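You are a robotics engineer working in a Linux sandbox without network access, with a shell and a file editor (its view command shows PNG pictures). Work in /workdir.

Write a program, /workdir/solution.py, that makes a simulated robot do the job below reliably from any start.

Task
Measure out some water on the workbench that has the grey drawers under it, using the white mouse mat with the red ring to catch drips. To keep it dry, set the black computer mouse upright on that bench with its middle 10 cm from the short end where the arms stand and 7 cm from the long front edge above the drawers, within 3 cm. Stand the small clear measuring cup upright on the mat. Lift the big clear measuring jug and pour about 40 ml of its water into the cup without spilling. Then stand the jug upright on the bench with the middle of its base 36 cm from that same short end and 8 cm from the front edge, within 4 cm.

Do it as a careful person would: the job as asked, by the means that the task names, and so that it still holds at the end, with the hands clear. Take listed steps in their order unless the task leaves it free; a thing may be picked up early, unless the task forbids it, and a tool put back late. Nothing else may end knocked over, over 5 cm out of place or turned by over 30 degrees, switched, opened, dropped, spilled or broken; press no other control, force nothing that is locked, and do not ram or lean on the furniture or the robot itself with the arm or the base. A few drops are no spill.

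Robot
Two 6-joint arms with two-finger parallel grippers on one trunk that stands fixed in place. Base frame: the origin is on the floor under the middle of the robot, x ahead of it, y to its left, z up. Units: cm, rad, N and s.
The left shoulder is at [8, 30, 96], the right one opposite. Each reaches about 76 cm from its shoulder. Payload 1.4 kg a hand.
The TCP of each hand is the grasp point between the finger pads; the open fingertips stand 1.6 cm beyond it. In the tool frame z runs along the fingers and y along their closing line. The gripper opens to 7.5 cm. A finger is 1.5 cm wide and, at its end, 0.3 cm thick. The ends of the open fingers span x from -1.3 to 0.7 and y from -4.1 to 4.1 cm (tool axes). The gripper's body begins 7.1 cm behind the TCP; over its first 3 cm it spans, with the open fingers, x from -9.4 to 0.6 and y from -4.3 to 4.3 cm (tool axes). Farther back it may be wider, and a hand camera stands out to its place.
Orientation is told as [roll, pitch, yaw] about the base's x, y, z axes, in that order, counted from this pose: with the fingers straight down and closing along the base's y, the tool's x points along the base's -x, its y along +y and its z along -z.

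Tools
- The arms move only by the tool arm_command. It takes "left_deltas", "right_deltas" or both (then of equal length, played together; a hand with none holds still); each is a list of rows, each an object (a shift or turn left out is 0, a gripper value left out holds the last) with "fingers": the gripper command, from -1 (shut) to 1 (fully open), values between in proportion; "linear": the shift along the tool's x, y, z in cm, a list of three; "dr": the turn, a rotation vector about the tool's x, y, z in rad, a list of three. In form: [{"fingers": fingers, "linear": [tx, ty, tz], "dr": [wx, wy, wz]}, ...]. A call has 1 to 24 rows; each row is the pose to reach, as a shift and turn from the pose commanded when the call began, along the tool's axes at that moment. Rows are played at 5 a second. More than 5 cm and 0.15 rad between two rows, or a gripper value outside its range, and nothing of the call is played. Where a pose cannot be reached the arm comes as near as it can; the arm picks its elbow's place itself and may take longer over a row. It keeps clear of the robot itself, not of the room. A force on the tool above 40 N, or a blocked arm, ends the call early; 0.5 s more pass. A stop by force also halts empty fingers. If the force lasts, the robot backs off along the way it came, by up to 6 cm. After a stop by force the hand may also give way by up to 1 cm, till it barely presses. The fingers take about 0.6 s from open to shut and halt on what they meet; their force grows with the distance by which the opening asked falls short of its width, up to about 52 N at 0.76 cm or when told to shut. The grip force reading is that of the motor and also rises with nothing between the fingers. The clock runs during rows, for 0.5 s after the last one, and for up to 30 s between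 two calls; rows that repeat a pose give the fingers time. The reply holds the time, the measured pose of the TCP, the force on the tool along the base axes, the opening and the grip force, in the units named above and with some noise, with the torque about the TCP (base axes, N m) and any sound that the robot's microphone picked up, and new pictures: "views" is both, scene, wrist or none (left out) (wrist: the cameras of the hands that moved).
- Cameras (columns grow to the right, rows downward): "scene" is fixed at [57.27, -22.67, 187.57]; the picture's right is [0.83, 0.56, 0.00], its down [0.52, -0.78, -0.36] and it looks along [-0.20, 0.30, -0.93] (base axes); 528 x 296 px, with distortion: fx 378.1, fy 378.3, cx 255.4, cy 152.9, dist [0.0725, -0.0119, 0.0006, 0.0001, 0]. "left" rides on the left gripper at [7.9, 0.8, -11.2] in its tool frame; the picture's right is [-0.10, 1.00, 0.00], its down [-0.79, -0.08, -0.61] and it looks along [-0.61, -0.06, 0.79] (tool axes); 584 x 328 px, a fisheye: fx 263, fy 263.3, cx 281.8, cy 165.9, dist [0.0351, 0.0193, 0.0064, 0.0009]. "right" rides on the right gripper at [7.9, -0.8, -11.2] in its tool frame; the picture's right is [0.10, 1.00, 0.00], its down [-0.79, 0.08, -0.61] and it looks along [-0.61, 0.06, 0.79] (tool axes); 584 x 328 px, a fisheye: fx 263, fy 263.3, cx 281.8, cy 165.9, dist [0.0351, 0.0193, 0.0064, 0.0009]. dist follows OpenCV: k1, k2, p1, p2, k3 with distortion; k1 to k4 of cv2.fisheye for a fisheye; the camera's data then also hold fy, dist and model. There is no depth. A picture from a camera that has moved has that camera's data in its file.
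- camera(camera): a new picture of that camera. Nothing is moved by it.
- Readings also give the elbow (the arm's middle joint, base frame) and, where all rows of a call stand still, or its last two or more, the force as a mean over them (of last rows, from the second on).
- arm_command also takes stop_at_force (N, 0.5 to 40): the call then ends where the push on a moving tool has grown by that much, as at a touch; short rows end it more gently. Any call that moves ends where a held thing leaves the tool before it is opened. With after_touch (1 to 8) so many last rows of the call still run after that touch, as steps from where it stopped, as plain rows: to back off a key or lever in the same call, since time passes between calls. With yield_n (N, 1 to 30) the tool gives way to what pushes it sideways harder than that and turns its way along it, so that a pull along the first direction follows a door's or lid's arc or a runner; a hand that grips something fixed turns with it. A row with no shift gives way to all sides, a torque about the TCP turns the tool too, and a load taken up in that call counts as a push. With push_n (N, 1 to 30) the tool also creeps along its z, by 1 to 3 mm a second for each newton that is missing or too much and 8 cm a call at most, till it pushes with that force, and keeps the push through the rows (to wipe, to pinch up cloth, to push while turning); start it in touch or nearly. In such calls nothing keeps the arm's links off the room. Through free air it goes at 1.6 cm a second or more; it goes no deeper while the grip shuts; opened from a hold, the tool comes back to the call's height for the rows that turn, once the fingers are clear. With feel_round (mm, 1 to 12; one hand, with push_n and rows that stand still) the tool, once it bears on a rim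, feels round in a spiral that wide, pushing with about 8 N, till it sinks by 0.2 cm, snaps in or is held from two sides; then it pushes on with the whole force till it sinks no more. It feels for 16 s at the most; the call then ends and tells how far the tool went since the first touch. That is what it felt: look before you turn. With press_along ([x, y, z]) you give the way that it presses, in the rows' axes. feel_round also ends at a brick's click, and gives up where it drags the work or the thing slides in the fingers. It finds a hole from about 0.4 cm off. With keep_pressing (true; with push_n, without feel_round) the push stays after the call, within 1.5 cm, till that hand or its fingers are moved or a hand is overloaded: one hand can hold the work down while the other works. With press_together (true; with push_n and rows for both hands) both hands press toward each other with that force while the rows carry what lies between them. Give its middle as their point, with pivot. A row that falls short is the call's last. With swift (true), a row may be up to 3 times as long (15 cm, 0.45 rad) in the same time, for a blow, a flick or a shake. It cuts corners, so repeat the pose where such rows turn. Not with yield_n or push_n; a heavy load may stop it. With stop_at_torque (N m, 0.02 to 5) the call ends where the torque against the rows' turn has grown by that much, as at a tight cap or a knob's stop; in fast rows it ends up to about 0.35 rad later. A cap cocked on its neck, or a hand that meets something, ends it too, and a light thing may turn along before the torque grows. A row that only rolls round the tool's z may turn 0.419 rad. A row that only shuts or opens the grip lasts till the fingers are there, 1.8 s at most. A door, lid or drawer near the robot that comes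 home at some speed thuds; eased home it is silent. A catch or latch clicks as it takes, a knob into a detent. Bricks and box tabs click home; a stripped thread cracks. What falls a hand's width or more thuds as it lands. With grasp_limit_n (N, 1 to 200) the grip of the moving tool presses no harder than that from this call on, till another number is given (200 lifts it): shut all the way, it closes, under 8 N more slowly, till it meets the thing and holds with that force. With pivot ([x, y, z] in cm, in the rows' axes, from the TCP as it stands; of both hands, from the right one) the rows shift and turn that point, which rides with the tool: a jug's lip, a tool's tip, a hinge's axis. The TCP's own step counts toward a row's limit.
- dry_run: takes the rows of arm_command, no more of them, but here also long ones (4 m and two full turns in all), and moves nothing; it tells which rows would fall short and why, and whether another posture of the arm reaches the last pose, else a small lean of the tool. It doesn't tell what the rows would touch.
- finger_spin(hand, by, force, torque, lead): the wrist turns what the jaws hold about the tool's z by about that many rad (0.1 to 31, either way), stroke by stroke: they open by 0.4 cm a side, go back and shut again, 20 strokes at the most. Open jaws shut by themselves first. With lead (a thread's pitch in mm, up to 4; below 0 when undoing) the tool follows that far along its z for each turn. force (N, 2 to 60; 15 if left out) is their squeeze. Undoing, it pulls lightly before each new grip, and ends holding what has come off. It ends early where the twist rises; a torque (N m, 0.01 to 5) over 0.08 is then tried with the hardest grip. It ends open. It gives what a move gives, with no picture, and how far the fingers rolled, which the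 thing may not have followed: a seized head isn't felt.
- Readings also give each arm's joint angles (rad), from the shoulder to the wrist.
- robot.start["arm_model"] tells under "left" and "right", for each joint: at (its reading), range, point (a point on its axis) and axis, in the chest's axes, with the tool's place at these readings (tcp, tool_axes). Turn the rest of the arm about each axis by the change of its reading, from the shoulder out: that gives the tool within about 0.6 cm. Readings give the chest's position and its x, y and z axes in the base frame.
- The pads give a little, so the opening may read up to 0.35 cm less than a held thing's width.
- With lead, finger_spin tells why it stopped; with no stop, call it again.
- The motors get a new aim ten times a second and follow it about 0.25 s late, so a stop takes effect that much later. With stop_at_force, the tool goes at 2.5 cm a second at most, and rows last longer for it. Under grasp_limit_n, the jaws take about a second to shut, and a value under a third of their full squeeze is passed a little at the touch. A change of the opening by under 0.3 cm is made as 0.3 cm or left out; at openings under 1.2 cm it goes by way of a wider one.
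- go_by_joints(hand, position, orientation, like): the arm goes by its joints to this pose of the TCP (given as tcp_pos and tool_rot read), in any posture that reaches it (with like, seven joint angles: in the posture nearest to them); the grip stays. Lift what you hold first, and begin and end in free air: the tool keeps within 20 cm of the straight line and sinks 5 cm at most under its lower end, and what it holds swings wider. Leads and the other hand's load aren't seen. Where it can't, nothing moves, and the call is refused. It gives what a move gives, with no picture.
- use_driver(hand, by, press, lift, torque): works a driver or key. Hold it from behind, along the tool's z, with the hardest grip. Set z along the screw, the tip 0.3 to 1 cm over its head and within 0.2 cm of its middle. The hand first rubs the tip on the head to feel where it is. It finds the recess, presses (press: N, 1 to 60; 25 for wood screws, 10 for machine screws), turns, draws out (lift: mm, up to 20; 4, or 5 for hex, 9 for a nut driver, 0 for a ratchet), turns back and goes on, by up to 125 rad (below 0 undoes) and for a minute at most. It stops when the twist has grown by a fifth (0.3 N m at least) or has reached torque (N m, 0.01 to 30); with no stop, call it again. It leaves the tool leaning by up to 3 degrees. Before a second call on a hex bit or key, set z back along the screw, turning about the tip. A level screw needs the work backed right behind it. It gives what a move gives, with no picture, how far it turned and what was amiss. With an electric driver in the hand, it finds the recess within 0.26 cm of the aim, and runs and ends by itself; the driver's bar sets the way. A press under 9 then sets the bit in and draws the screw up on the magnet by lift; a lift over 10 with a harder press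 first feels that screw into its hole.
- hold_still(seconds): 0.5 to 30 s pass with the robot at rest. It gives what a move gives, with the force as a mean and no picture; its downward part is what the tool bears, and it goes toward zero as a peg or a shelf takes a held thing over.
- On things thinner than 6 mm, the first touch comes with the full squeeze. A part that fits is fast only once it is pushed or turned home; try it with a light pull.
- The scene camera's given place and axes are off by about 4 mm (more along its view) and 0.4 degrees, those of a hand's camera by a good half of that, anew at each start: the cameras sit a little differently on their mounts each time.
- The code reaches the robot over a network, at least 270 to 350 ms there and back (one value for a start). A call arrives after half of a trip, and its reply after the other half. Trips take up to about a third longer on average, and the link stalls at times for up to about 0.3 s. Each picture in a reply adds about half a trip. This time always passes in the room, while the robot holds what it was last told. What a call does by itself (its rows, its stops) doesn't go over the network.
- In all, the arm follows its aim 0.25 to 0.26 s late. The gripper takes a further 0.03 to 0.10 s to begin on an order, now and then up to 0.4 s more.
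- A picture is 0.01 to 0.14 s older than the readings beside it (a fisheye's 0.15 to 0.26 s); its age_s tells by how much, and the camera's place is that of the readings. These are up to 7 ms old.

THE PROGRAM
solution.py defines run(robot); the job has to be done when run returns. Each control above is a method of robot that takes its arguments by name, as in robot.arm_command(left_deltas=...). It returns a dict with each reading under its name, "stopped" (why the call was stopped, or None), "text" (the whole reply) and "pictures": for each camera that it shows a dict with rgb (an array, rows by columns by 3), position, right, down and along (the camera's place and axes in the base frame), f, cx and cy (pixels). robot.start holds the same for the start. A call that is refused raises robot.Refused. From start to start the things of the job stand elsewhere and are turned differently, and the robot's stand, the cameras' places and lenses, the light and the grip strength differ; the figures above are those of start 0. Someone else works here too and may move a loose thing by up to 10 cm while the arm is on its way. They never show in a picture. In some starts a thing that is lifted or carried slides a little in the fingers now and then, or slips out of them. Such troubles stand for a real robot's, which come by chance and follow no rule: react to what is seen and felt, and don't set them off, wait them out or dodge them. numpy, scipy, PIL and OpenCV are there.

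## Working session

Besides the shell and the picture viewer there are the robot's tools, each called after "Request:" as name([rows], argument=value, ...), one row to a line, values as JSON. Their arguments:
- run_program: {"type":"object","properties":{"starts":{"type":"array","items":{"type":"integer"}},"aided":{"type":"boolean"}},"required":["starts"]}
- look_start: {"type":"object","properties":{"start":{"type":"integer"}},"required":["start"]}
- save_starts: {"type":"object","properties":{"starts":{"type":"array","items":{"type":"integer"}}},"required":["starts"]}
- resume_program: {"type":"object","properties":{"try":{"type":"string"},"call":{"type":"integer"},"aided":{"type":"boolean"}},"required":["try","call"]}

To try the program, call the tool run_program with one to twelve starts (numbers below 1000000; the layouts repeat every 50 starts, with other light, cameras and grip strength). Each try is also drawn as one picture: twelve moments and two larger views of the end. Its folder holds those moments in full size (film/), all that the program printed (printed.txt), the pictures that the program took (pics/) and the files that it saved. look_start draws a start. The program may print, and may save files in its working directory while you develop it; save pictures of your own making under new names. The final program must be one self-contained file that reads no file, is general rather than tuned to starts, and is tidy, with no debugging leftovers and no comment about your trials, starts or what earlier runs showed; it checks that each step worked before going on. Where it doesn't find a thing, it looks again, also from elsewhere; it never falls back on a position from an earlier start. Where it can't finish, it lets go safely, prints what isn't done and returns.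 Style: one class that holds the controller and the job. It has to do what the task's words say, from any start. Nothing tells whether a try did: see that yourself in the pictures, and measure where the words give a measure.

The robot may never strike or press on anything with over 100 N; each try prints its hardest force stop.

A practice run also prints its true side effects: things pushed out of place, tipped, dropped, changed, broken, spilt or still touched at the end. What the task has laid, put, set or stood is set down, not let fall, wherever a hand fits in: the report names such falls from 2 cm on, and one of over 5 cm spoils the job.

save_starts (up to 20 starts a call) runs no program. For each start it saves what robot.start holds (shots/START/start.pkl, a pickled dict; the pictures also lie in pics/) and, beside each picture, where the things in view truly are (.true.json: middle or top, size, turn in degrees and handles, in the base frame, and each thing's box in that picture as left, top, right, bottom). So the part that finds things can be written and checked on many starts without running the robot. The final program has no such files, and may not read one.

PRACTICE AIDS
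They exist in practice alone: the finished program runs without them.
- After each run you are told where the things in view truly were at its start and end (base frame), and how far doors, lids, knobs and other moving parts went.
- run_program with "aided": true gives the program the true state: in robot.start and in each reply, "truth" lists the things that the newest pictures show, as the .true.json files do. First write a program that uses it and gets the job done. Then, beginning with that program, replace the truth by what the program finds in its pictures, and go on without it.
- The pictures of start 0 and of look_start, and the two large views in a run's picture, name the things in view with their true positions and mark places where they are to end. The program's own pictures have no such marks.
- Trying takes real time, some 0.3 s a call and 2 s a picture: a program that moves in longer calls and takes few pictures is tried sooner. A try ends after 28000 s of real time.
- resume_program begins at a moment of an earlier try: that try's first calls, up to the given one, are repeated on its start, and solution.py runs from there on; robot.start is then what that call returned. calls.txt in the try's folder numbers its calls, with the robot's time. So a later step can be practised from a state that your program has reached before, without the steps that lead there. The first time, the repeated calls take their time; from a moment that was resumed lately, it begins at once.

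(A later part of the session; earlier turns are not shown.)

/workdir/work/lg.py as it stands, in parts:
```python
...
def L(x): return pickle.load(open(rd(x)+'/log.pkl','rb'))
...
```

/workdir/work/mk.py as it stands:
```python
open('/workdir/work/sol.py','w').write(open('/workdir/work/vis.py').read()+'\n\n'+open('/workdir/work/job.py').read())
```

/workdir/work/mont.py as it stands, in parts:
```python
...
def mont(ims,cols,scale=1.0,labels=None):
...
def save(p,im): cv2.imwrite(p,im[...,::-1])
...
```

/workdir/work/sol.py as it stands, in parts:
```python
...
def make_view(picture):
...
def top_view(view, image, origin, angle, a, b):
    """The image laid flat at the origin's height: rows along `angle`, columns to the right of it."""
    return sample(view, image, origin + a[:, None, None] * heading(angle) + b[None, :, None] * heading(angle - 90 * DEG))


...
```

```bash
cd /workdir/work; sed -n 331,660p job.py
```

```text
            if self.slack(arm, [pose]) > 0.05:
                self.travel(arm, *pose)
                return self.look(arm)
        raise Trouble("no pose was found to look from")

    def spot_mouse(self, views, centre, half):
        _, place, angle = search(views, MOUSE, centre, half, 0.8, np.arange(-90, 90, 20) * DEG, False, self.on_bench)
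        fit, place, angle = search(views, MOUSE, self.floor(place), 1.2, 0.15, angle + np.arange(-15, 16, 3) * DEG, False)
        self.note("mouse", fit, place, angle / DEG)
        return fit, place, angle

    # ---- mouse and cup ----

    def approach(self, arm, place, azimuth, pitch, height, back, above):
        return place + (height + above) * UP - back * heading(azimuth), tool_axes(azimuth, pitch)

    def crowding(self, place, azimuth):
        """The share of the open fingers' way to this place that other things take up."""
        way = np.array([[x, side * y, 0] for x in np.arange(-4, 3.1, 0.5) for y in (3.5, 4.2, 4.9, 5.6) for side in (-1, 1)])
        way = way @ rot(azimuth * UP).T + place
        other = sample(self.map, self.wood, way) < 0.5
        return (other & self.on_bench(way, 1) & ~self.on_mat(way, -1)).mean()

    def choose_pitch(self, arm, stops, height, least):
        """The steepest fingers with which the hand reaches all these (place, azimuth) stops."""
        for pitch in np.arange(least, 58, 3) * DEG:
            poses = [self.approach(arm, place, azimuth, pitch, height, back, above)
                     for place, azimuth in stops for back, above in ((7, 5.5), (0, 2), (0, 0))]
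            if self.slack(arm, poses) > 0.06:
                return pitch
        return None

    def take(self, arm, place, azimuth, pitch, height, force, widths):
        """From just before a thing, put the fingers round it, grip it and lift it a little."""
        self.move(arm, *self.approach(arm, place, azimuth, pitch, height, 4.5, 3.5), step=2)
        self.settle(arm, 0.3)
        self.move(arm, *self.approach(arm, place, azimuth, pitch, height, 2, 1.2), step=1.2)
        self.settle(arm)
        self.move(arm, *self.approach(arm, place, azimuth, pitch, height, 0, 0), step=1.0)
        self.settle(arm, 0.25, 2)
        self.grip(arm, 0, force)
        self.note("taken", self.gap(arm), self.pose(arm)[0] - place)
        self.check_held(arm, widths)
        held = self.pose(arm)[0][2] - place[2]
        self.move(arm, *self.approach(arm, place, azimuth, pitch, height, 0, 1.4), step=0.8)
        self.settle(arm, 0.4)
        self.check_held(arm, widths)
        return held

    def check_held(self, arm, widths):
        if not widths[0] < self.gap(arm) < widths[1]:
            raise Trouble(f"the {arm.name} hand does not hold its thing")

    def put(self, arm, goal, azimuth, pitch, held, widths):
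        """Carry the held thing to its goal, lower it till it stands and let go."""
        self.move(arm, *self.approach(arm, goal, azimuth, pitch, held, 0, 1.4), step=1.6, turn=0.06)
        self.check_held(arm, widths)
        self.settle(arm, 0.3)
        self.lower(arm, *self.approach(arm, goal, azimuth, pitch, held, 0, 0))
        self.note("put", self.gap(arm), self.pose(arm)[0] - goal, held)
        self.check_held(arm, widths)
        self.let_go(arm)

    def let_go(self, arm):
        """Open the fingers and draw them back from whatever is between them."""
        self.grip(arm, min(self.gap(arm) + 2.0, 7.5))
        p, R = self.pose(arm, arm.goal)
        self.move(arm, p - 7 * R[:, 2], step=1.2)
        self.move(arm, p - 10 * R[:, 2] + 4 * UP, step=2.5)

    def persist(self, step, arm, tries=6):
        """Run a step, and again after a fresh look at the bench, till it finds its work done."""
        for _ in range(tries):
            try:
                if step(arm):
                    return
            except Trouble as trouble:
                self.note("trouble", str(trouble))
                self.let_go(arm)
            self.park(arm)
            self.look_scene()
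        raise Trouble(f"{step.__name__} did not succeed")

    def shift_mouse(self, arm):
        goal, widths = self.bench_point(*MOUSE_GOAL), (4.3, 6.8)
        fit, place, angle = self.spot_mouse([self.scene], self.bench_point(28, 20), 28)
        if fit > 0.2 and np.linalg.norm((place - goal)[:2]) < 1.3:
            return True
        outward = bearing(place - arm.points[0])
        arm.fingers = -1.0
        view = self.look_at(arm, place, outward, 27, 20, 25 * DEG, 20 * DEG)
        arm.fingers = 1.0
        fit, place, angle = self.spot_mouse([self.scene, view], place, 3)
        if fit < 0.2:
            raise Trouble("the mouse is not where it was")
        angle = outward + wrap(2 * (angle - outward)) / 2
        pitch = self.choose_pitch(arm, [(place, angle), (goal, angle)], 2.3, 30)
        self.travel(arm, *self.approach(arm, place, angle, pitch, 2.3, 7, 5.5))
        fit, near, _ = search([self.look(arm)], MOUSE, place, 1.5, 0.1, [angle], False)
        self.note("mouse near", fit, near - place)
        if fit < 0.25 or abs(near - place).max() > 1.4:
            raise Trouble("the mouse is not where it was")
        place = near - 0.7 * heading(angle) * ((near - place) @ heading(angle))
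        held = self.take(arm, place, angle, pitch, 2.3, 20, widths)
        self.put(arm, goal, angle, pitch, held, widths)

    def shift_cup(self, arm):
        widths = (4.6, 6.6)
        mouse = self.bench_point(*MOUSE_GOAL)

        def free(points):
            return self.on_bench(points) & ~self.on_mat(points, -2.0) & (np.linalg.norm(points - mouse, axis=1) > 6)

        for arm.fingers in (-1.0, 1.0):
            view = self.look_at(arm, self.bench_point(5, 24), self.front, 22, 18, 20 * DEG)
        fit, place, _ = search([self.scene, view], CUP, self.bench_point(15, 22), 22, 0.6, allowed=free)
        self.note("cup", fit, place)
        goal = self.mat
        outward, end = bearing(place - arm.points[0]), bearing(goal - arm.points[0])
        angles = outward + np.arange(-75, 76, 15) * DEG
        for angle in sorted(angles, key=lambda a: self.crowding(place, a) + 0.02 * abs(a - outward)):
            pitch = self.choose_pitch(arm, [(place, angle), (goal, end)], 3.1, 35)
            if pitch:
                break
        self.note("cup way", angle / DEG, outward / DEG, pitch / DEG, self.crowding(place, angle))
        self.travel(arm, *self.approach(arm, place, angle, pitch, 3.1, 7.5, 5))
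        fit, near, _ = search([self.look(arm)], CUP, place, 1.5, 0.1)
        self.note("cup near", fit, near - place)
        if fit < 0.22 or abs(near - place).max() > 1.4:
            raise Trouble("the cup is not where it was")
        held = self.take(arm, near, angle, pitch, 3.1, 10, widths)
        self.put(arm, goal, end, pitch, held, widths)
        return self.watch_cup(arm, goal)

    def watch_cup(self, arm, place):
        """Set the hand's camera before the cup, and tell whether that stands well on the mat."""
        arm.fingers = -1.0
        self.watch = self.look_at(arm, place, self.front + 10 * DEG, 20, 10.5, 45 * DEG, -27 * DEG)
        self.watch_read = make_view(self.reply["pictures"][arm.name])
        fit, self.cup, _ = search([self.watch], CUP, place, 2, 0.1)
        self.note("watch", fit, self.cup, self.cup - place, self.watch)
        return fit > 0.4 and self.on_mat(self.cup, 5)

    def glance(self):
        """A new view from the resting hand that watches the cup."""
        view = make_view(self.robot.camera(camera=self.right.name)["pictures"][self.right.name])
        turn = self.watch.R @ self.watch_read.R.T
        view.p, view.R = self.watch.p + turn @ (view.p - self.watch_read.p), turn @ view.R
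        return view

    # ---- jug ----

    def spot_jug(self):
        """The jug's foot, the direction of its spout and the millilitres in it."""
        arm = self.left

        def free(points):
            return self.on_bench(points, 4) & ~self.on_mat(points, -2)

        arm.fingers = -1.0
        across = self.front - 90 * DEG
        view = self.look_at(arm, self.bench_point(44, 9), across + 55 * DEG, 32, 27, 25 * DEG, -20 * DEG)
        fit, axis, _ = search([self.scene, view], water_disc(5), self.bench_point(44, 14), 26, 0.6, allowed=free)
        self.note("jug wide", fit, axis, self.scene, view)
        views = [self.look_at(arm, axis, across + turn * DEG, distance, height, pitch * DEG, aside * DEG)
                 for turn, distance, height, pitch, aside in ((42, 30, 20, 40, -25), (22, 28, 17, 45, 28), (0, 27, 14, 52, 33))]
        _, axis, _ = search(views, JUG, axis, 4, 0.5)
        levels = np.arange(2, 11, 0.1)
        for _ in range(2):
            level = levels[np.argmax([search(views, water_disc(z), axis, 0, 0.1)[0] for z in levels])]
            fit, axis, _ = search(views, water_disc(level), axis, 0.6, 0.1)
        angles = np.arange(-180, 180, 0.5) * DEG
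        scores = np.mean([handle_scores(view, axis, angles) for view in views], 0)
        volume = JUG_CELL * (JUG_CELLS[:, 2] < level).sum()
        self.note("jug", fit, axis, level, volume, scores.max(), angles[scores.argmax()] / DEG, views)
        if fit < 0.6 or scores.max() < 0.12:
            raise Trouble("the jug is not where it was")
        return axis, wrap(angles[scores.argmax()] + np.pi), level

    def hand_for(self, load, foot, R):
        """The TCP's pose when the held jug has this foot and these axes."""
        axes = R @ load.R.T
        return foot - axes @ load.p, axes

    def pour_pose(self, load, spout, tilt):
        """The TCP's pose with the jug's lip over the cup, as low as the jug's foot allows."""
        R = jug_axes(spout, tilt)
        drop = (JUG_LIP - [5, 0, 0]) @ R[2]
        clear = np.interp(tilt / DEG, [25, 42, 50], [7.5, 3.0, 1.3])
        lip = self.cup + np.interp(tilt / DEG, [35, 50], [-0.6, 0.8]) * heading(spout) + max(drop + clear, 7.8) * UP
        return self.hand_for(load, lip - R @ JUG_LIP, R)

    def plan_grip(self, arm, axis, spout, side):
        """The pose in which the hand grips the jug's handle from the side, as low as its camera allows."""
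        for pitch, skew in sorted(((p, s) for p in range(74, 93, 2) for s in (3, 0)), key=lambda way: way[0] - 2 * way[1]):
            azimuth = spout - side * (90 - skew) * DEG
            R = tool_axes(azimuth, pitch * DEG)
            bar = axis - (HANDLE_REACH + 0.15) * heading(spout) + 0.2 * heading(azimuth)
            height = 0.9 - CAMERA_CORNER @ R[2]
            if not self.on_bench(bar - 8.5 * heading(azimuth), 0):
                height = min(height, 7.5)
            p = bar + height * UP
            if self.slack(arm, [(p - 7 * heading(azimuth), R), (p, R), (p + 3 * UP, R)]) > 0.04:
                self.note("grip plan", pitch, skew, height)
                return p, R
        raise Trouble("the jug's handle is out of reach")

    def take_jug(self, arm):
        axis, spout, level = self.spot_jug()
        side = np.sign(wrap(spout - bearing(axis - arm.points[0])))
        view = self.look_at(arm, axis, spout - side * 64 * DEG, 22, 13, 54 * DEG, -side * 26 * DEG)
        fit, near, _ = search([view], water_disc(level), axis, 1.5, 0.1)
        angles = spout + np.pi + np.arange(-30, 31, 1) * DEG
        self.note("jug near", fit, (near - axis) @ rot(spout * UP), handle_scores(view, axis, angles)[::5])
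        if fit < 0.45 or abs(near - axis).max() > 1.4:
            raise Trouble("the jug is not where it was")
        p, R = self.plan_grip(arm, near, spout, side)
        arm.fingers = 3.3 / 3.75 - 1
        for back, step, within in ((7, 2.0, 0.5), (3.5, 1.0, 0.2), (1.2, 0.8, 0.2), (0, 0.8, 0.25)):
            self.move(arm, p - back * unit(R[:, 2] * [1, 1, 0]), R, step=step)
            self.settle(arm, within)
        self.grip(arm, 0)
        self.check_held(arm, (0.6, 1.8))
        held, axes = self.pose(arm)
        volume = JUG_CELL * (JUG_CELLS[:, 2] < level).sum()
        load = arm.load = SimpleNamespace(p=(near - held) @ axes, R=axes.T @ jug_axes(spout, 0), volume=volume)
        self.note("jug taken", self.gap(arm), held - p, load, self.look_scene())
        self.send(arm, [arm.goal + arm.trim + share * self.sag(arm, arm.goal) for share in np.linspace(0.1, 0.9, 8)])
        self.move(arm, held + 3 * UP, axes, step=0.5)
        self.settle(arm, 0.5)
        self.stand = self.front + (0 if side > 0 else np.pi)
        self.move(arm, *self.hand_for(load, self.bench_point(*JUG_GOAL) + 7.8 * UP, jug_axes(self.stand, 0)), step=1.2, turn=0.04)
        self.settle(arm, 0.5)
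        self.check_held(arm, (0.6, 1.8))
        self.note("carried", self.glance(), self.look(arm, False))
        pours = self.front + (np.arange(-35, 1, 5) if side > 0 else np.arange(-115, -175, -5)) * DEG
        self.spout = max(pours, key=lambda pour: min(0.15, self.slack(arm, [self.pour_pose(load, pour, t * DEG) for t in (0, 25, 45, 65)])))
        self.note("spout", self.spout / DEG)
        return True

    def tilt_jug(self, end, step, **options):
        arm = self.left
        tilts, self.tilt = np.linspace(self.tilt, end, int(abs(end - self.tilt) / step) + 2)[1:], end
        self.follow(arm, [self.pour_pose(arm.load, self.spout, tilt) for tilt in tilts], **options)

    def gauge(self, empty):
        """The millilitres in the cup."""
        view = self.glance()
        level, share, x = water_level(view, empty, self.cup)
        arm = self.left
        p, R = self.pose(arm)
        self.note("gauge", level, cup_volume(level), self.tilt / DEG, np.arccos((R @ arm.load.R)[2, 2]) / DEG,
                  (p + R @ (arm.load.p + arm.load.R @ JUG_LIP) - self.cup) @ rot(self.spout * UP), x[:2], view)
        return cup_volume(level)

    def trickle(self, empty, poured, limit):
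        """Tip the jug on, little by little, till the cup will hold enough once the stream has ended."""
        history = [(self.reply["time"], poured)]
        while self.tilt < limit and len(history) < 60:
            before, earlier = history[max(len(history) - 3, 0)]
            now, poured = history[-1]
            rate = max(poured - earlier, 0) / max(now - before, 1)
            if poured + STREAM_LAG * rate > WANTED_ML - 1:
                break
            self.tilt_jug(self.tilt + (0.35 * DEG if rate < np.clip((WANTED_ML - poured) / 5, 1.5, 4) else 0), DEG)
            history.append((self.reply["time"], self.gauge(empty)))

    def pour(self):
        arm, load = self.left, self.left.load
        tilts = np.arange(20, 85, 0.25) * DEG
        brim = next(t for t in tilts if jug_water(load.volume, jug_axes(0, t))[1] < 0)
        self.note("brim", brim / DEG)
        self.move(arm, *self.pour_pose(load, self.spout, 0), step=1.5, turn=0.05)
        self.settle(arm, 0.6)
        self.tilt = 0
        for end in (25 * DEG, brim - 14 * DEG, brim - 7 * DEG):
            self.tilt_jug(end, 2 * DEG)
            self.settle(arm, 0.3)
            self.hold(arm, 2, views="both")
            self.note("tilted", end / DEG, self.pose(arm), self.glance())
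        self.tilt_jug(brim - 2.5 * DEG, 0.6 * DEG)
        self.settle(arm, 0.25)
        empty, poured = self.glance(), 0.0
        self.note("empty", empty, self.cup)
        for _ in range(3):
            self.trickle(empty, poured, brim + 8 * DEG)
            tilt = self.tilt
            self.tilt_jug(tilt - 5 * DEG, 3 * DEG, still=10)
            poured = self.gauge(empty)
            self.note("calm", poured)
            if poured > WANTED_ML - 4 or tilt >= brim + 8 * DEG:
                break
            self.tilt_jug(tilt - 1.0 * DEG, 0.6 * DEG)
        load.volume -= poured
        self.tilt_jug(0, 2.5 * DEG)
        self.settle(arm, 0.6)

    def put_jug(self):
        arm, load = self.left, self.left.load
        goal, R = self.bench_point(*JUG_GOAL), jug_axes(self.stand, 0)
        self.move(arm, *self.hand_for(load, goal + 7.8 * UP, R), step=1.5, turn=0.05)
        self.settle(arm, 0.5)
        self.move(arm, *self.hand_for(load, goal + 1.5 * UP, R), step=1.0)
        self.settle(arm, 0.4)
        self.lower(arm, *self.hand_for(load, goal, R))
        self.send(arm, [arm.goal + arm.trim + share * self.sag(arm, arm.goal) for share in np.linspace(0.9, 0, 10)])
        arm.load = None
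        self.note("jug put", self.pose(arm), self.look_scene())
        self.let_go(arm)

    def run(self):
        self.survey()
        for arm in (self.left, self.right):
            self.park(arm)
        self.persist(self.shift_mouse, self.left)
        self.persist(self.shift_cup, self.right)
        self.look_scene()
        self.persist(self.take_jug, self.left)
        self.pour()
        self.put_jug()
        self.note("after", self.glance())
        self.look_scene()
        self.note("after", self.spot_jug())
        for arm in (self.left, self.right):
            self.park(arm)


def run(robot):
    Job(robot).run()
```

```bash
cd /workdir/work; python mk.py; cat /workdir/solution.py; cat th.py; cat lg.py; ls /workdir /workdir/runs | head -80
```

```text
import sys
sys.path.insert(0,'/workdir/work')
import wrap
def run(robot): wrap.go(robot)
import sys
from lg import *; import sol,wrap
from sol import *
def inhand(run,modname='sol'):
    g=L(run)
    load=[n for n in g['notes'] if n[1]=='jug taken'][-1]; k0=load[0]; load=load[4]
    cup=[n for n in g['notes'] if n[1]=='watch'][-1]
    off=np.array(T(g['calls'][cup[0]-1][2],'measuring cup')['centre'])-cup[3]; off[2]=0
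    j=Job.__new__(Job); j.robot=SimpleNamespace(start=g['start']); j.reply=g['start']; arm=j.make_arm('left')
    for n in g['notes']:
        if n[1]=='errors' and n[2]=='left' and n[0]<=k0: arm.errors=n[3]
    k1=[n for n in g['notes'] if n[1]=='jug put'][-1][0]
    print(run,'off',off)
    last=None
    for k,(n,kw,r) in enumerate(g['calls']):
        if 'left_joint angles' in r: j.reply=r
        t=T(r,'measuring jug') if r.get('pictures') else None
        if t and k0-10<=k+1<=k1+5:
            p,R=j.pose(arm); Rj=R@load.R; m=p+R@load.p+Rj@[-1.5,0,7.25]
            d=(np.array(t['centre'])-off-m)@Rj
            if last is None or abs(d-last).max()>0.15: print(k+1,'tilt %.0f'%(np.arccos(Rj[2,2])/DEG),d,'yaw %.0f'%(bearing(-Rj[:,0])/DEG),t['yaw'],t['tilt'],j.gap(arm)); last=d
if __name__=='__main__':
    for r in sys.argv[1:]: inhand(r)
import pickle,glob,sys,numpy as np
np.set_printoptions(precision=2,suppress=True,linewidth=250)
def rd(x): return sorted(glob.glob('/workdir/runs/'+x))[-1]
def L(x): return pickle.load(open(rd(x)+'/log.pkl','rb'))
def T(rep,n):
    for t in rep.get('truth',[]):
        if t['name']==n: return t
def calls(x,a=0,b=999):
    for k,(n,kw,r) in enumerate(L(x)['calls']):
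        if not a<=k<=b: continue
        if n!='arm_command': print(k+1,n,kw); continue
        h='left' if 'left_deltas' in kw else 'right'; rows=kw[h+'_deltas']
        print(k+1,h[0],len(rows),f"t{r['time']:.0f}",np.array(r[h+'_tcp_pos']),'gap',r[h+'_finger_gap'],r[h+'_grasp_force'],'F',r[h+'_force'],r['stopped'] or '',list(r.get('pictures',{})))
if __name__=='__main__':
    calls(sys.argv[1],*map(int,sys.argv[2:]))
/workdir:
pics
runs
shots
solution.py
start0
work

/workdir/runs:
002_start1
005_start0
006_start0
007_start0
008_start0
009_start0
010_start1
010_start12
010_start13
010_start17
010_start22
010_start27
010_start3
010_start39
010_start4
010_start5
010_start6
010_start7
011_start0
011_start12
012_start0
012_start12
013_start0
014_start12
014_start22
014_start3
014_start5
015_start5
016_start5
```

Request:
run_program(starts=[5,12,22,30], aided=true)

```text
start 5: the program ran to its end; ended at 250 s after 159 calls; force stops 0; side effects: none; picture: runs/017_start5/film.png
truly, at the start (base frame, cm): computer mouse middle [49.6, 4.9, 94.2], turned -117.0 degrees; workbench right end top [36.1, 4.9, 92.0], turned -135.0 degrees; measuring cup middle [37.8, -9.1, 94.5], turned 164.0 degrees; mouse pad middle [54.2, 1.8, 92.1], turned -115.0 degrees; measuring jug middle [58.0, 27.4, 99.2], turned -129.0 degrees; workbench middle [113.1, 50.6, 46.0], turned -135.0 degrees; degreaser can middle [60.1, -26.5, 101.4], turned -75.0 degrees; workshop sign middle [63.8, -15.3, 104.4], turned -132.0 degrees
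truly, at the end (base frame, cm): computer mouse middle [33.5, 1.9, 93.9], turned -117.0 degrees; workbench right end top [36.1, 4.9, 92.0], turned -135.0 degrees; measuring cup middle [54.0, 1.5, 94.8], turned 164.0 degrees; mouse pad middle [54.3, 1.8, 92.1], turned -115.0 degrees; measuring jug middle [51.8, 18.3, 99.5], turned -134.0 degrees; workbench middle [113.1, 50.6, 46.0], turned -135.0 degrees; degreaser can middle [60.1, -26.5, 101.4], turned -75.0 degrees; workshop sign middle [63.8, -15.3, 104.4], turned -132.0 degrees; gear shifter middle [37.9, 70.4, 116.2], turned to 0.0 degrees (shut 0.0, open 60.0); rear brake lever middle [39.5, 71.0, 112.8], turned to -0.0 degrees (shut 0.0, open 13.0)
truly, parts that move: gear shifter turns from 0 (shut) to 60 (open) degrees: 0 at the start, 0 to 0 on the way, 0 at the end; rear brake lever turns from 0 (shut) to 13 (open) degrees: -0 at the start, -0 to -0 on the way, -0 at the end; top chest drawer slides from 0 (shut) to 380 (open) mm: 0 at the start, 0 to 0 on the way, 0 at the end; second chest drawer slides from 0 (shut) to 380 (open) mm: 0 at the start, 0 to 0 on the way, 0 at the end

start 12: the program ran to its end; ended at 272 s after 167 calls; force stops 0; side effects: spilled 5 ml or g; something was spilt; picture: runs/017_start12/film.png
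truly, at the start (base frame, cm): computer mouse middle [49.6, 4.9, 94.2], turned -117.0 degrees; workbench right end top [36.1, 4.9, 92.0], turned -135.0 degrees; measuring cup middle [45.5, -16.3, 94.5], turned 5.0 degrees; mouse pad middle [54.2, 1.8, 92.1], turned -115.0 degrees; measuring jug middle [61.6, 31.0, 99.2], turned 43.0 degrees; workbench middle [113.1, 50.6, 46.0], turned -135.0 degrees; degreaser can middle [60.1, -26.5, 101.4], turned -75.0 degrees; top chest drawer middle [75.7, 22.4, 73.7], slid to 0.0 (shut 0.0, open 38.0); workshop sign middle [63.8, -15.3, 104.4], turned -132.0 degrees; second chest drawer middle [75.7, 22.4, 67.6], slid to 0.0 (shut 0.0, open 38.0)
truly, at the end (base frame, cm): computer mouse middle [33.7, 1.9, 93.9], turned -116.0 degrees; workbench right end top [36.1, 4.9, 92.0], turned -135.0 degrees; measuring cup middle [54.1, 1.6, 94.8], turned 18.0 degrees; mouse pad middle [54.3, 1.7, 92.1], turned -115.0 degrees; measuring jug middle [53.8, 20.5, 99.4], turned 45.0 degrees; workbench middle [113.1, 50.6, 46.0], turned -135.0 degrees; degreaser can middle [60.1, -26.5, 101.4], turned -75.0 degrees; workshop sign middle [63.8, -15.3, 104.4], turned -132.0 degrees
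truly, parts that move: top chest drawer slides from 0 (shut) to 380 (open) mm: 0 at the start, 0 to 0 on the way, 0 at the end; second chest drawer slides from 0 (shut) to 380 (open) mm: 0 at the start, 0 to 0 on the way, 0 at the end; rear brake lever turns from 0 (shut) to 13 (open) degrees: -0 at the start, -0 to -0 on the way, -0 at the end; gear shifter turns from 0 (shut) to 60 (open) degrees: 0 at the start, 0 to 0 on the way, 0 at the end; third chest drawer slides from 0 (shut) to 380 (open) mm: 0 at the start, 0 to 0 on the way, 0 at the end

start 22: the program ran to its end; ended at 309 s after 152 calls; force stops 0; side effects: none; picture: runs/017_start22/film.png
truly, at the start (base frame, cm): computer mouse middle [49.6, -2.2, 94.2], turned -117.0 degrees; workbench right end top [36.1, -2.1, 92.0], turned -135.0 degrees; measuring cup middle [38.0, -18.5, 94.5], turned -81.0 degrees; mouse pad middle [54.2, -5.3, 92.1], turned -115.0 degrees; measuring jug middle [64.0, 26.0, 99.2], turned 37.0 degrees; workbench middle [113.1, 43.5, 46.0], turned -135.0 degrees; degreaser can middle [60.1, -33.5, 101.4], turned -75.0 degrees; workshop sign middle [63.8, -22.3, 104.4], turned -132.0 degrees; rear brake lever middle [39.5, 64.0, 112.8], turned to -0.0 degrees (shut 0.0, open 13.0); top chest drawer middle [75.7, 15.3, 73.7], slid to 0.0 (shut 0.0, open 38.0); gear shifter middle [37.9, 63.3, 116.2], turned to 0.0 degrees (shut 0.0, open 60.0); second chest drawer middle [75.7, 15.4, 67.6], slid to 0.0 (shut 0.0, open 38.0); vice handle middle [-4.0, -57.7, 96.1], turned to 3960.0 degrees (shut 0.0, open 6300.0)
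truly, at the end (base frame, cm): computer mouse middle [32.7, -5.0, 93.9], turned -109.0 degrees; workbench right end top [36.1, -2.1, 92.0], turned -135.0 degrees; measuring cup middle [54.7, -5.1, 94.8], turned -73.0 degrees; mouse pad middle [54.3, -5.3, 92.1], turned -115.0 degrees; measuring jug middle [64.0, 26.0, 99.2], turned 37.0 degrees; workbench middle [113.1, 43.5, 46.0], turned -135.0 degrees; workshop sign middle [63.8, -22.3, 104.4], turned -132.0 degrees; frame polish can middle [71.9, -20.2, 101.4], turned -75.0 degrees; degreaser can middle [60.1, -33.5, 101.4], turned -75.0 degrees; brake bleed syringe middle [90.0, -20.6, 100.8], turned -135.0 degrees; gear shifter middle [37.9, 63.3, 116.2], turned to 0.0 degrees (shut 0.0, open 60.0); rear brake lever middle [39.5, 64.0, 112.8], turned to -0.0 degrees (shut 0.0, open 13.0); tied diagnostic lead hank middle [83.0, -26.6, 118.7], turned -84.0 degrees; flat screwdriver middle [92.9, -15.7, 113.4], turned -45.0 degrees; charger lead middle [95.7, 1.7, 100.9]; top chest drawer middle [75.7, 15.3, 73.7], slid to 0.0 (shut 0.0, open 38.0)
truly, parts that move: rear brake lever turns from 0 (shut) to 13 (open) degrees: -0 at the start, -0 to -0 on the way, -0 at the end; top chest drawer slides from 0 (shut) to 380 (open) mm: 0 at the start, 0 to 0 on the way, 0 at the end; gear shifter turns from 0 (shut) to 60 (open) degrees: 0 at the start, 0 to 0 on the way, 0 at the end; second chest drawer slides from 0 (shut) to 380 (open) mm: 0 at the start, 0 to 0 on the way, 0 at the end; vice handle turns from 0 (shut) to 6300 (open) degrees: 3960 at the start, 3960 to 3960 on the way, 3960 at the end
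^^^^^
  File "/workdir/work/sol.py", line 737, in persist
    raise Trouble(f"{step.__name__} did not succeed")
sol.Trouble: take_jug did not succeed

start 30: the program ran to its end; ended at 290 s after 149 calls; force stops 0; side effects: none; picture: runs/017_start30/film.png
truly, at the start (base frame, cm): computer mouse middle [49.6, 4.9, 94.2], turned -117.0 degrees; workbench right end top [36.1, 4.9, 92.0], turned -135.0 degrees; measuring cup middle [37.5, -8.3, 94.5], turned 51.0 degrees; mouse pad middle [54.2, 1.8, 92.1], turned -115.0 degrees; measuring jug middle [61.9, 30.6, 99.2], turned 39.0 degrees; workbench middle [113.1, 50.6, 46.0], turned -135.0 degrees; workshop sign middle [63.8, -15.3, 104.4], turned -132.0 degrees; top chest drawer middle [75.7, 22.4, 73.7], slid to 0.0 (shut 0.0, open 38.0); second chest drawer middle [75.7, 22.4, 67.6], slid to 0.0 (shut 0.0, open 38.0)
truly, at the end (base frame, cm): computer mouse middle [33.2, 2.2, 93.9], turned -117.0 degrees; workbench right end top [36.1, 4.9, 92.0], turned -135.0 degrees; measuring cup middle [54.0, 1.7, 94.8], turned 50.0 degrees; mouse pad middle [54.3, 1.8, 92.1], turned -115.0 degrees; measuring jug middle [61.9, 30.6, 99.2], turned 39.0 degrees; workbench middle [113.1, 50.6, 46.0], turned -135.0 degrees; workshop sign middle [63.8, -15.3, 104.4], turned -132.0 degrees; frame polish can middle [71.9, -13.2, 101.4], turned -75.0 degrees; degreaser can middle [60.1, -26.5, 101.4], turned -75.0 degrees; brake bleed syringe middle [90.0, -13.5, 100.8], turned -135.0 degrees; tied diagnostic lead hank middle [83.0, -19.5, 118.7], turned -84.0 degrees; gear shifter middle [37.9, 70.4, 116.2], turned to 0.0 degrees (shut 0.0, open 60.0); rear brake lever middle [39.5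, 71.0, 112.8], turned to -0.0 degrees (shut 0.0, open 13.0); flat screwdriver middle [92.9, -8.6, 113.4], turned -45.0 degrees; charger lead middle [95.7, 8.8, 100.9]
truly, parts that move: top chest drawer slides from 0 (shut) to 380 (open) mm: 0 at the start, 0 to 0 on the way, 0 at the end; second chest drawer slides from 0 (shut) to 380 (open) mm: 0 at the start, 0 to 0 on the way, 0 at the end; rear brake lever turns from 0 (shut) to 13 (open) degrees: -0 at the start, -0 to -0 on the way, -0 at the end; gear shifter turns from 0 (shut) to 60 (open) degrees: 0 at the start, 0 to 0 on the way, 0 at the end
^^^^^
  File "/workdir/work/sol.py", line 737, in persist
    raise Trouble(f"{step.__name__} did not succeed")
sol.Trouble: take_jug did not succeed
```

```bash
cd /workdir/work; for s in 22 30; do echo == $s; grep -v " look " ../runs/017_start$s/notes.txt | grep -E "jug|trouble|grip|tip" | cut -c1-170 | head -24; done; echo; grep -v " look " ../runs/017_start12/notes.txt | cut -c1-150| tail -62
```

```text
== 22
6 t12 tip left 0.35 [-0.03 -0.15  0.99]
17 t34 trouble the left arm was stopped: stopped in row 12 (left hand): the held thing left the tool; the commanded pose is now the measured one
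25 t49 tip left 0.34 [-0.03 -0.15  0.99]
45 t87 tip right 0.34 [-0.   -0.14  0.99]
67 t127 tip right 0.33 [-0.   -0.13  0.99]
70 t132 tip left 0.35 [-0.03 -0.15  0.99]
70 t132 jug wide 0.73 [63.25 24.84 92.  ]  
72 t137 tip left 0.34 [-0.03 -0.15  0.99]
74 t141 tip left 0.30 [-0.03 -0.15  0.99]
76 t144 tip left 0.28 [-0.03 -0.15  0.99]
76 t144 jug 0.99 [62.85 24.64 92.  ] 5.00 375.24 0.17 35.00   
84 t163 tip left 0.35 [-0.03 -0.15  0.99]
84 t163 jug wide 0.73 [63.25 24.84 92.  ]  
86 t167 tip left 0.34 [-0.03 -0.15  0.99]
88 t171 tip left 0.30 [-0.03 -0.15  0.99]
90 t175 tip left 0.30 [-0.03 -0.15  0.99]
90 t175 jug 0.99 [62.85 24.74 92.  ] 5.00 375.24 0.17 34.00   
98 t192 tip left 0.35 [-0.03 -0.15  0.99]
98 t192 jug wide 0.73 [63.25 24.84 92.  ]  
100 t197 tip left 0.34 [-0.03 -0.15  0.99]
102 t201 tip left 0.30 [-0.03 -0.15  0.99]
104 t205 tip left 0.29 [-0.03 -0.15  0.99]
104 t205 jug 0.99 [62.85 24.74 92.  ] 5.00 375.24 0.17 34.00   
112 t222 tip left 0.35 [-0.03 -0.15  0.99]
== 30
6 t11 tip left 0.34 [ 0.01 -0.15  0.99]
30 t53 tip right 0.33 [-0.   -0.13  0.99]
52 t92 tip right 0.33 [-0.   -0.13  0.99]
55 t97 tip left 0.34 [ 0.01 -0.15  0.99]
55 t97 jug wide 0.75 [59.86 29.75 92.  ]  
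57 t101 tip left 0.34 [ 0.01 -0.15  0.99]
59 t105 tip left 0.30 [ 0.01 -0.15  0.99]
61 t108 tip left 0.28 [ 0.01 -0.14  0.99]
61 t108 jug 0.96 [60.56 29.65 92.  ] 4.60 340.84 0.20 36.00   
63 t114 tip left 0.24 [ 0.02 -0.16  0.99]
63 t114 jug near 0.03 [1.87 0.37 0.  ] [-0.32 -0.09 -0.04 -0.18 -0.08  0.07  0.07  0.05  0.03 -0.13 -0.06  0.11 -0.16]
63 t114 trouble the jug is not where it was
71 t130 tip left 0.34 [ 0.01 -0.15  0.99]
71 t130 jug wide 0.75 [59.86 29.75 92.  ]  
73 t133 tip left 0.34 [ 0.01 -0.15  0.99]
75 t137 tip left 0.30 [ 0.01 -0.15  0.99]
77 t141 tip left 0.28 [ 0.01 -0.14  0.99]
77 t141 jug 0.96 [60.56 29.65 92.  ] 4.60 340.84 0.19 35.50   
79 t147 tip left 0.23 [ 0.01 -0.14  0.99]
79 t147 jug near 0.05 [-0.19  1.98  0.  ] [ 0.05 -0.23 -0.07  0.25  0.16  0.12  0.13  0.13  0.16 -0.1   0.03 -0.01 -0.1 ]
79 t147 trouble the jug is not where it was
87 t163 tip left 0.34 [ 0.01 -0.15  0.99]
87 t163 jug wide 0.75 [59.86 29.75 92.  ]  
89 t166 tip left 0.34 [ 0.01 -0.15  0.99]

8 t15 mouse near 0.48 [0. 0. 0.]
13 t25 taken 5.40 [-0.01  0.08  2.38]
21 t38 put 5.40 [ 0.3  -0.2   2.71] 2.38
27 t48 mouse 0.46 [33.36  2.03 92.  ] -27.00
29 t54 tip right 0.33 [-0.02 -0.14  0.99]
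31 t56 cup 0.67 [ 44.83 -16.12  92.  ]
31 t56 cup way 19.68 19.68 38.00 0.00
33 t60 cup near 0.42 [0.4 0.2 0. ]
38 t70 taken 5.91 [0.16 0.15 3.34]
44 t82 put 5.91 [0.12 0.28 3.87] 3.34
49 t91 tip right 0.34 [-0.01 -0.14  0.99]
49 t91 watch 0.81 [53.9   2.25 92.3 ] [-0.1  0.1  0. ] 
52 t96 tip left 0.34 [-0.01 -0.14  0.99]
52 t96 jug wide 0.52 [61.08 30.64 92.  ]  
54 t100 tip left 0.34 [-0.01 -0.14  0.99]
56 t104 tip left 0.30 [-0.01 -0.14  0.99]
58 t107 tip left 0.33 [-0.   -0.14  0.99]
58 t107 jug 1.00 [59.98 30.34 92.  ] 5.60 426.37 0.34 44.00   
60 t113 tip left 0.34 [-0.01 -0.14  0.99]
60 t113 jug near 0.89 [-0.28 -0.15  0.  ] [-0.46 -0.04 -0.07 -0.45 -0.13  0.1   0.15  0.1   0.07 -0.2  -0.22  0.07 -0.28]
60 t113 grip plan 74 3 6.63
67 t124 jug taken 0.98 [ 0.01 -0.09  0.14]  
74 t139 carried  
74 t139 spout -70.00
74 t139 brim 52.50
80 t153 tilted 25.00 [ 47.64  20.28 111.92]  
83 t158 tilted 38.50 [ 47.78  19.54 110.67]  
87 t163 tilted 45.50 [ 48.35  18.2  109.63]  
90 t167 empty  [53.9   2.25 92.3 ]
92 t169 gauge 0.00 0.00 50.35 50.27 [ 0.81 -0.03  8.79] [-0.1   0.19] 
94 t171 gauge 0.00 0.00 50.70 50.46 [0.99 0.13 8.74] [-0.15  0.  ] 
96 t172 gauge 0.00 0.00 51.05 50.97 [0.91 0.09 8.65] [-0.11  0.01] 
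98 t174 gauge 0.00 0.00 51.40 51.31 [ 0.95 -0.08  8.52] [-0.06  0.03] 
100 t176 gauge 0.00 0.00 51.75 51.29 [1.   0.07 8.64] [-0.05  0.02] 
102 t177 gauge 0.00 0.00 52.10 51.88 [0.99 0.08 8.57] [-0.02  0.05] 
104 t179 gauge 0.00 0.00 52.45 52.41 [ 0.98 -0.01  8.44] [-0.01  0.04] 
106 t181 gauge 0.00 0.00 52.80 52.31 [1.02 0.01 8.54] [-0.07  0.03] 
108 t182 gauge 0.00 0.00 53.15 52.61 [1.06 0.11 8.67] [-0.03  0.05] 
110 t184 gauge 0.00 0.00 53.50 53.17 [0.97 0.08 8.49] [0.   0.06] 
112 t186 gauge 0.00 0.00 53.85 53.51 [1.   0.09 8.28] [0.01 0.11] 
114 t188 gauge 0.00 0.00 54.20 53.90 [ 1.03 -0.    8.18] [0.05 0.12] 
116 t189 gauge 0.00 0.00 54.55 54.23 [ 0.96 -0.03  8.11] [0.07 0.15] 
118 t191 gauge 0.00 0.00 54.90 54.76 [0.97 0.03 7.98] [-0.    0.09] 
120 t192 gauge 0.00 0.00 55.25 55.13 [ 0.91 -0.06  7.87] [0.03 0.12] 
122 t194 gauge 0.00 0.00 55.60 55.41 [ 0.85 -0.08  7.82] [0.04 0.14] 
124 t196 gauge 0.72 9.62 55.95 55.50 [0.9  0.1  7.92] [0.06 0.16] 
126 t198 gauge 0.80 11.13 56.30 55.66 [0.97 0.15 8.04] [0.12 0.21] 
128 t199 gauge 1.04 15.74 56.65 56.25 [0.97 0.1  8.11] [0.01 0.02] 
130 t201 gauge 1.32 21.23 57.00 56.18 [1.09 0.09 8.2 ] [0.15 0.13] 
132 t203 gauge 1.60 26.84 57.35 57.00 [ 0.94 -0.02  8.05] [0.15 0.14] 
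134 t204 gauge 2.12 37.60 57.35 57.00 [ 0.94 -0.02  8.05] [0.18 0.16] 
136 t208 gauge 2.36 42.71 52.35 52.50 [1.62 0.21 8.39] [0.04 0.23] 
136 t208 calm 42.71
150 t237 jug put [59.15 26.24 99.91]  
154 t244 after 
157 t250 tip left 0.34 [-0.01 -0.14  0.99]
157 t250 jug wide 0.84 [52.08 19.84 92.  ]  
159 t254 tip left 0.34 [-0.01 -0.14  0.99]
161 t258 tip left 0.27 [-0.01 -0.14  0.99]
163 t261 tip left 0.35 [-0.01 -0.14  0.99]
163 t261 jug 0.92 [52.48 19.74 92.  ] 4.90 366.86 0.25 46.50   
163 t261 after [52.48 19.74 92.  ] -2.33 4.90
```

```bash
cd /workdir/work; python th.py 017_start5 017_start12; grep -E "jug|grip|spout|calm|brim" ../runs/017_start5/notes.txt | cut -c1-150
```

```text
017_start5 off [-0.8 -1.   0. ]
60 tilt 23 [-21.27 -11.44  -3.  ] yaw -105 -129.0 0 0.0
62 tilt 21 [ 1.12 -7.05 -3.14] yaw -132 -129.0 0 0.0
69 tilt 0 [0.34 0.32 0.05] yaw -131 -129.0 0 0.97
75 tilt 0 [ 0.12  0.27 -0.49] yaw -135 -134.0 2 0.96
80 tilt 25 [-0.07  0.06 -0.72] yaw -170 -168.0 27 0.96
83 tilt 44 [ 0.2   0.11 -0.52] yaw -169 -167.0 45 0.96
95 tilt 55 [ 0.35  0.2  -0.49] yaw -170 -166.0 57 0.96
111 tilt 59 [ 0.26  0.04 -0.48] yaw -169 -165.0 60 0.96
131 tilt 57 [ 0.47  0.29 -0.34] yaw -170 -166.0 58 0.95
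142 tilt 2 [ 0.11  0.11 -0.2 ] yaw -135 -134.0 2 0.96
146 tilt 2 [  1.23 -10.18  -4.56] yaw -135 -134.0 2 2.96
017_start12 off [ 0.2  -0.65  0.  ]
58 tilt 22 [ 5.23 10.39 -2.47] yaw 80 43.0 0 0.0
60 tilt 10 [ 2.07  6.59 -7.72] yaw 54 43.0 0 0.0
67 tilt 0 [-0.3   0.19  0.05] yaw 44 43.0 0 0.98
73 tilt 0 [-0.45  0.37 -0.5 ] yaw 45 46.0 1 0.95
79 tilt 24 [-0.22  0.6  -0.68] yaw 110 110.0 26 0.95
82 tilt 38 [-0.17  0.81 -1.07] yaw 110 111.0 40 0.98
90 tilt 50 [-0.07  0.89 -1.5 ] yaw 110 112.0 52 0.98
136 tilt 52 [ 0.05  0.8  -1.32] yaw 111 113.0 54 0.98
150 tilt 2 [-0.2   0.39 -0.7 ] yaw 44 45.0 1 0.98
154 tilt 2 [ 0.07  9.7  -4.35] yaw 45 45.0 2 2.97
54 t96 jug wide 0.66 [59.19 28.58 92.  ]  
60 t107 jug 0.90 [59.89 29.28 92.  ] 4.30 316.52 0.28 -130.50   
62 t113 jug near 1.00 [-0.36 -0.04  0.  ] [-0.39 -0.01 -0.29  0.    0.19  0.3   0.39  0.32 -0.05 -0.46 -0.08  0.02 -0.3 ]
62 t113 grip plan 74 3 6.63
69 t124 jug taken 0.97 [0.17 0.04 0.13]  
76 t137 spout 9.75
76 t137 brim 57.25
131 t195 calm 41.85
142 t217 jug put [46.95 13.19 99.09]  
149 t229 jug wide 0.66 [52.59 19.58 92.  ]  
155 t240 jug 0.89 [53.59 20.08 92.  ] 4.00 291.83 0.28 -133.50   
```

```bash
cd /workdir/work; cat tp2.py; python tp2.py 017_start12 90,300,40,290 1.5 5 90 118 122 124 126 128 130 134 136 154
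```

```text
import sys
from lg import *; from mont import *; import sol,wrap
from sol import *
g=L(sys.argv[1]); x0,x1,y0,y1=map(int,sys.argv[2].split(',')); sc=float(sys.argv[3]); cols=int(sys.argv[4])
ims=[];lab=[]
for k in map(int,sys.argv[5:]):
    r=g['calls'][k-1][2]
    im=r['pictures']['right']['rgb'][::-1,::-1]
    ims.append(im[y0:y1,x0:x1]);lab.append(k)
save('a.png',mont(ims,cols,sc,lab))
```

View /workdir/work/a.png

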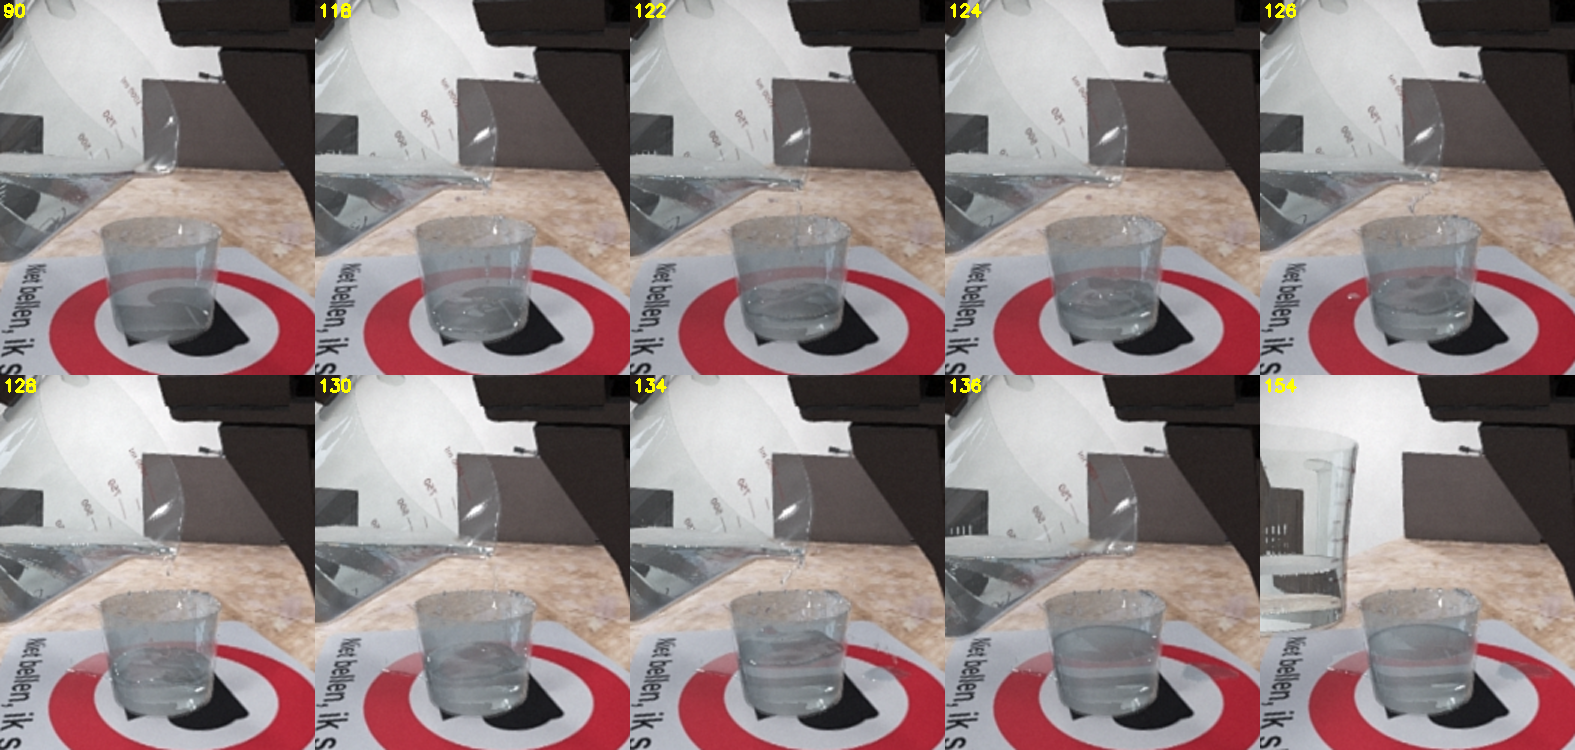

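```bash
cd /workdir/work; cat > t1.py <<'E'
import sys
from lg import *; from mont import *; import sol
from sol import *
g=L('017_start12')
ims=[];lab=[]
ks=[(k+1,c) for k,(n,kw,r) in enumerate(g['calls']) for c in r.get('pictures',{}) if k>70 and c!='right']
print(ks)
for k,c in ks:
    if c=='scene' and k>140:
        v=make_view(g['calls'][k-1][2]['pictures'][c]); im=top_view(v,v.rgb.astype(np.float32),np.array([53.9,2.25,92.3]),0,np.arange(14,-14,-0.06),np.arange(-14,14,0.06))
        ims.append(np.nan_to_num(im).astype(np.uint8)); lab.append(k)
for n in g['notes']:
    if n[1]=='look' and n[0]>150 and n[2]=='left' and len(ims)<4:
        v=n[-1]; im=top_view(v,v.rgb.astype(np.float32),np.array([53.9,2.25,92.3]),0,np.arange(14,-14,-0.06),np.arange(-14,14,0.06))
        ims.append(np.nan_to_num(im).astype(np.uint8)); lab.append(n[0])
save('a.png',mont(ims,4,0.85,lab))
E
python t1.py; ls ../runs/017_start12/film
```

```text
[(74, 'left'), (79, 'scene'), (79, 'left'), (82, 'scene'), (82, 'left'), (86, 'scene'), (86, 'left'), (150, 'scene'), (155, 'scene'), (157, 'left'), (159, 'left'), (161, 'left'), (163, 'left')]
00_0s.png
01_25s.png
02_43s.png
03_60s.png
04_82s.png
05_98s.png
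06_125s.png
07_139s.png
08_163s.png
09_203s.png
10_238s.png
11_272s.png
```

View /workdir/work/a.png

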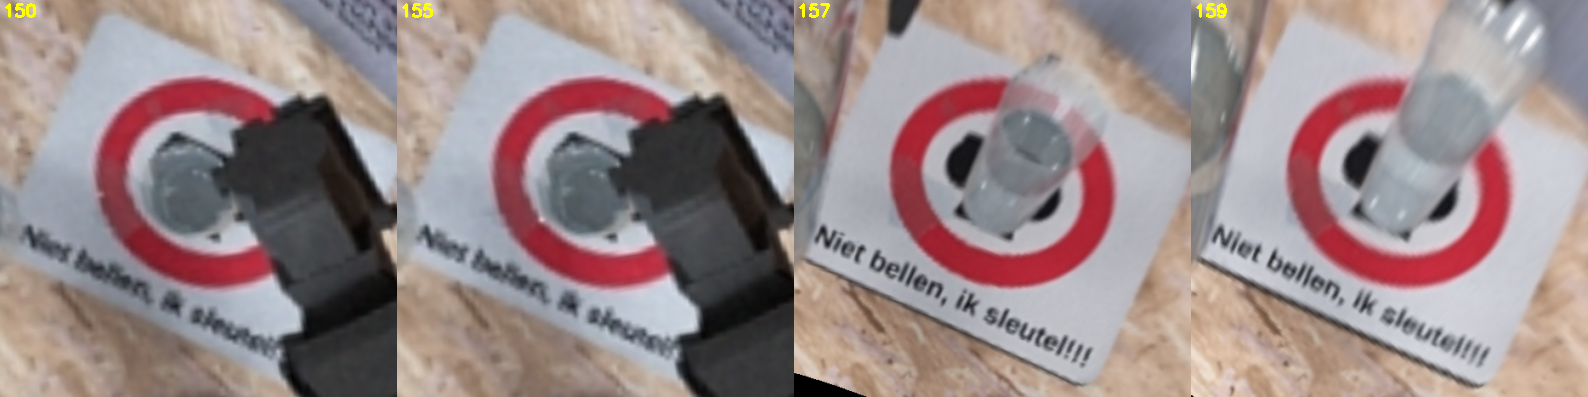

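```bash
cd /workdir/work; python tp2.py 017_start12 125,285,140,280 2.45 4 116 118 120 122 124 126 128 130 132 134 136 154
```

```text
(no output)
```

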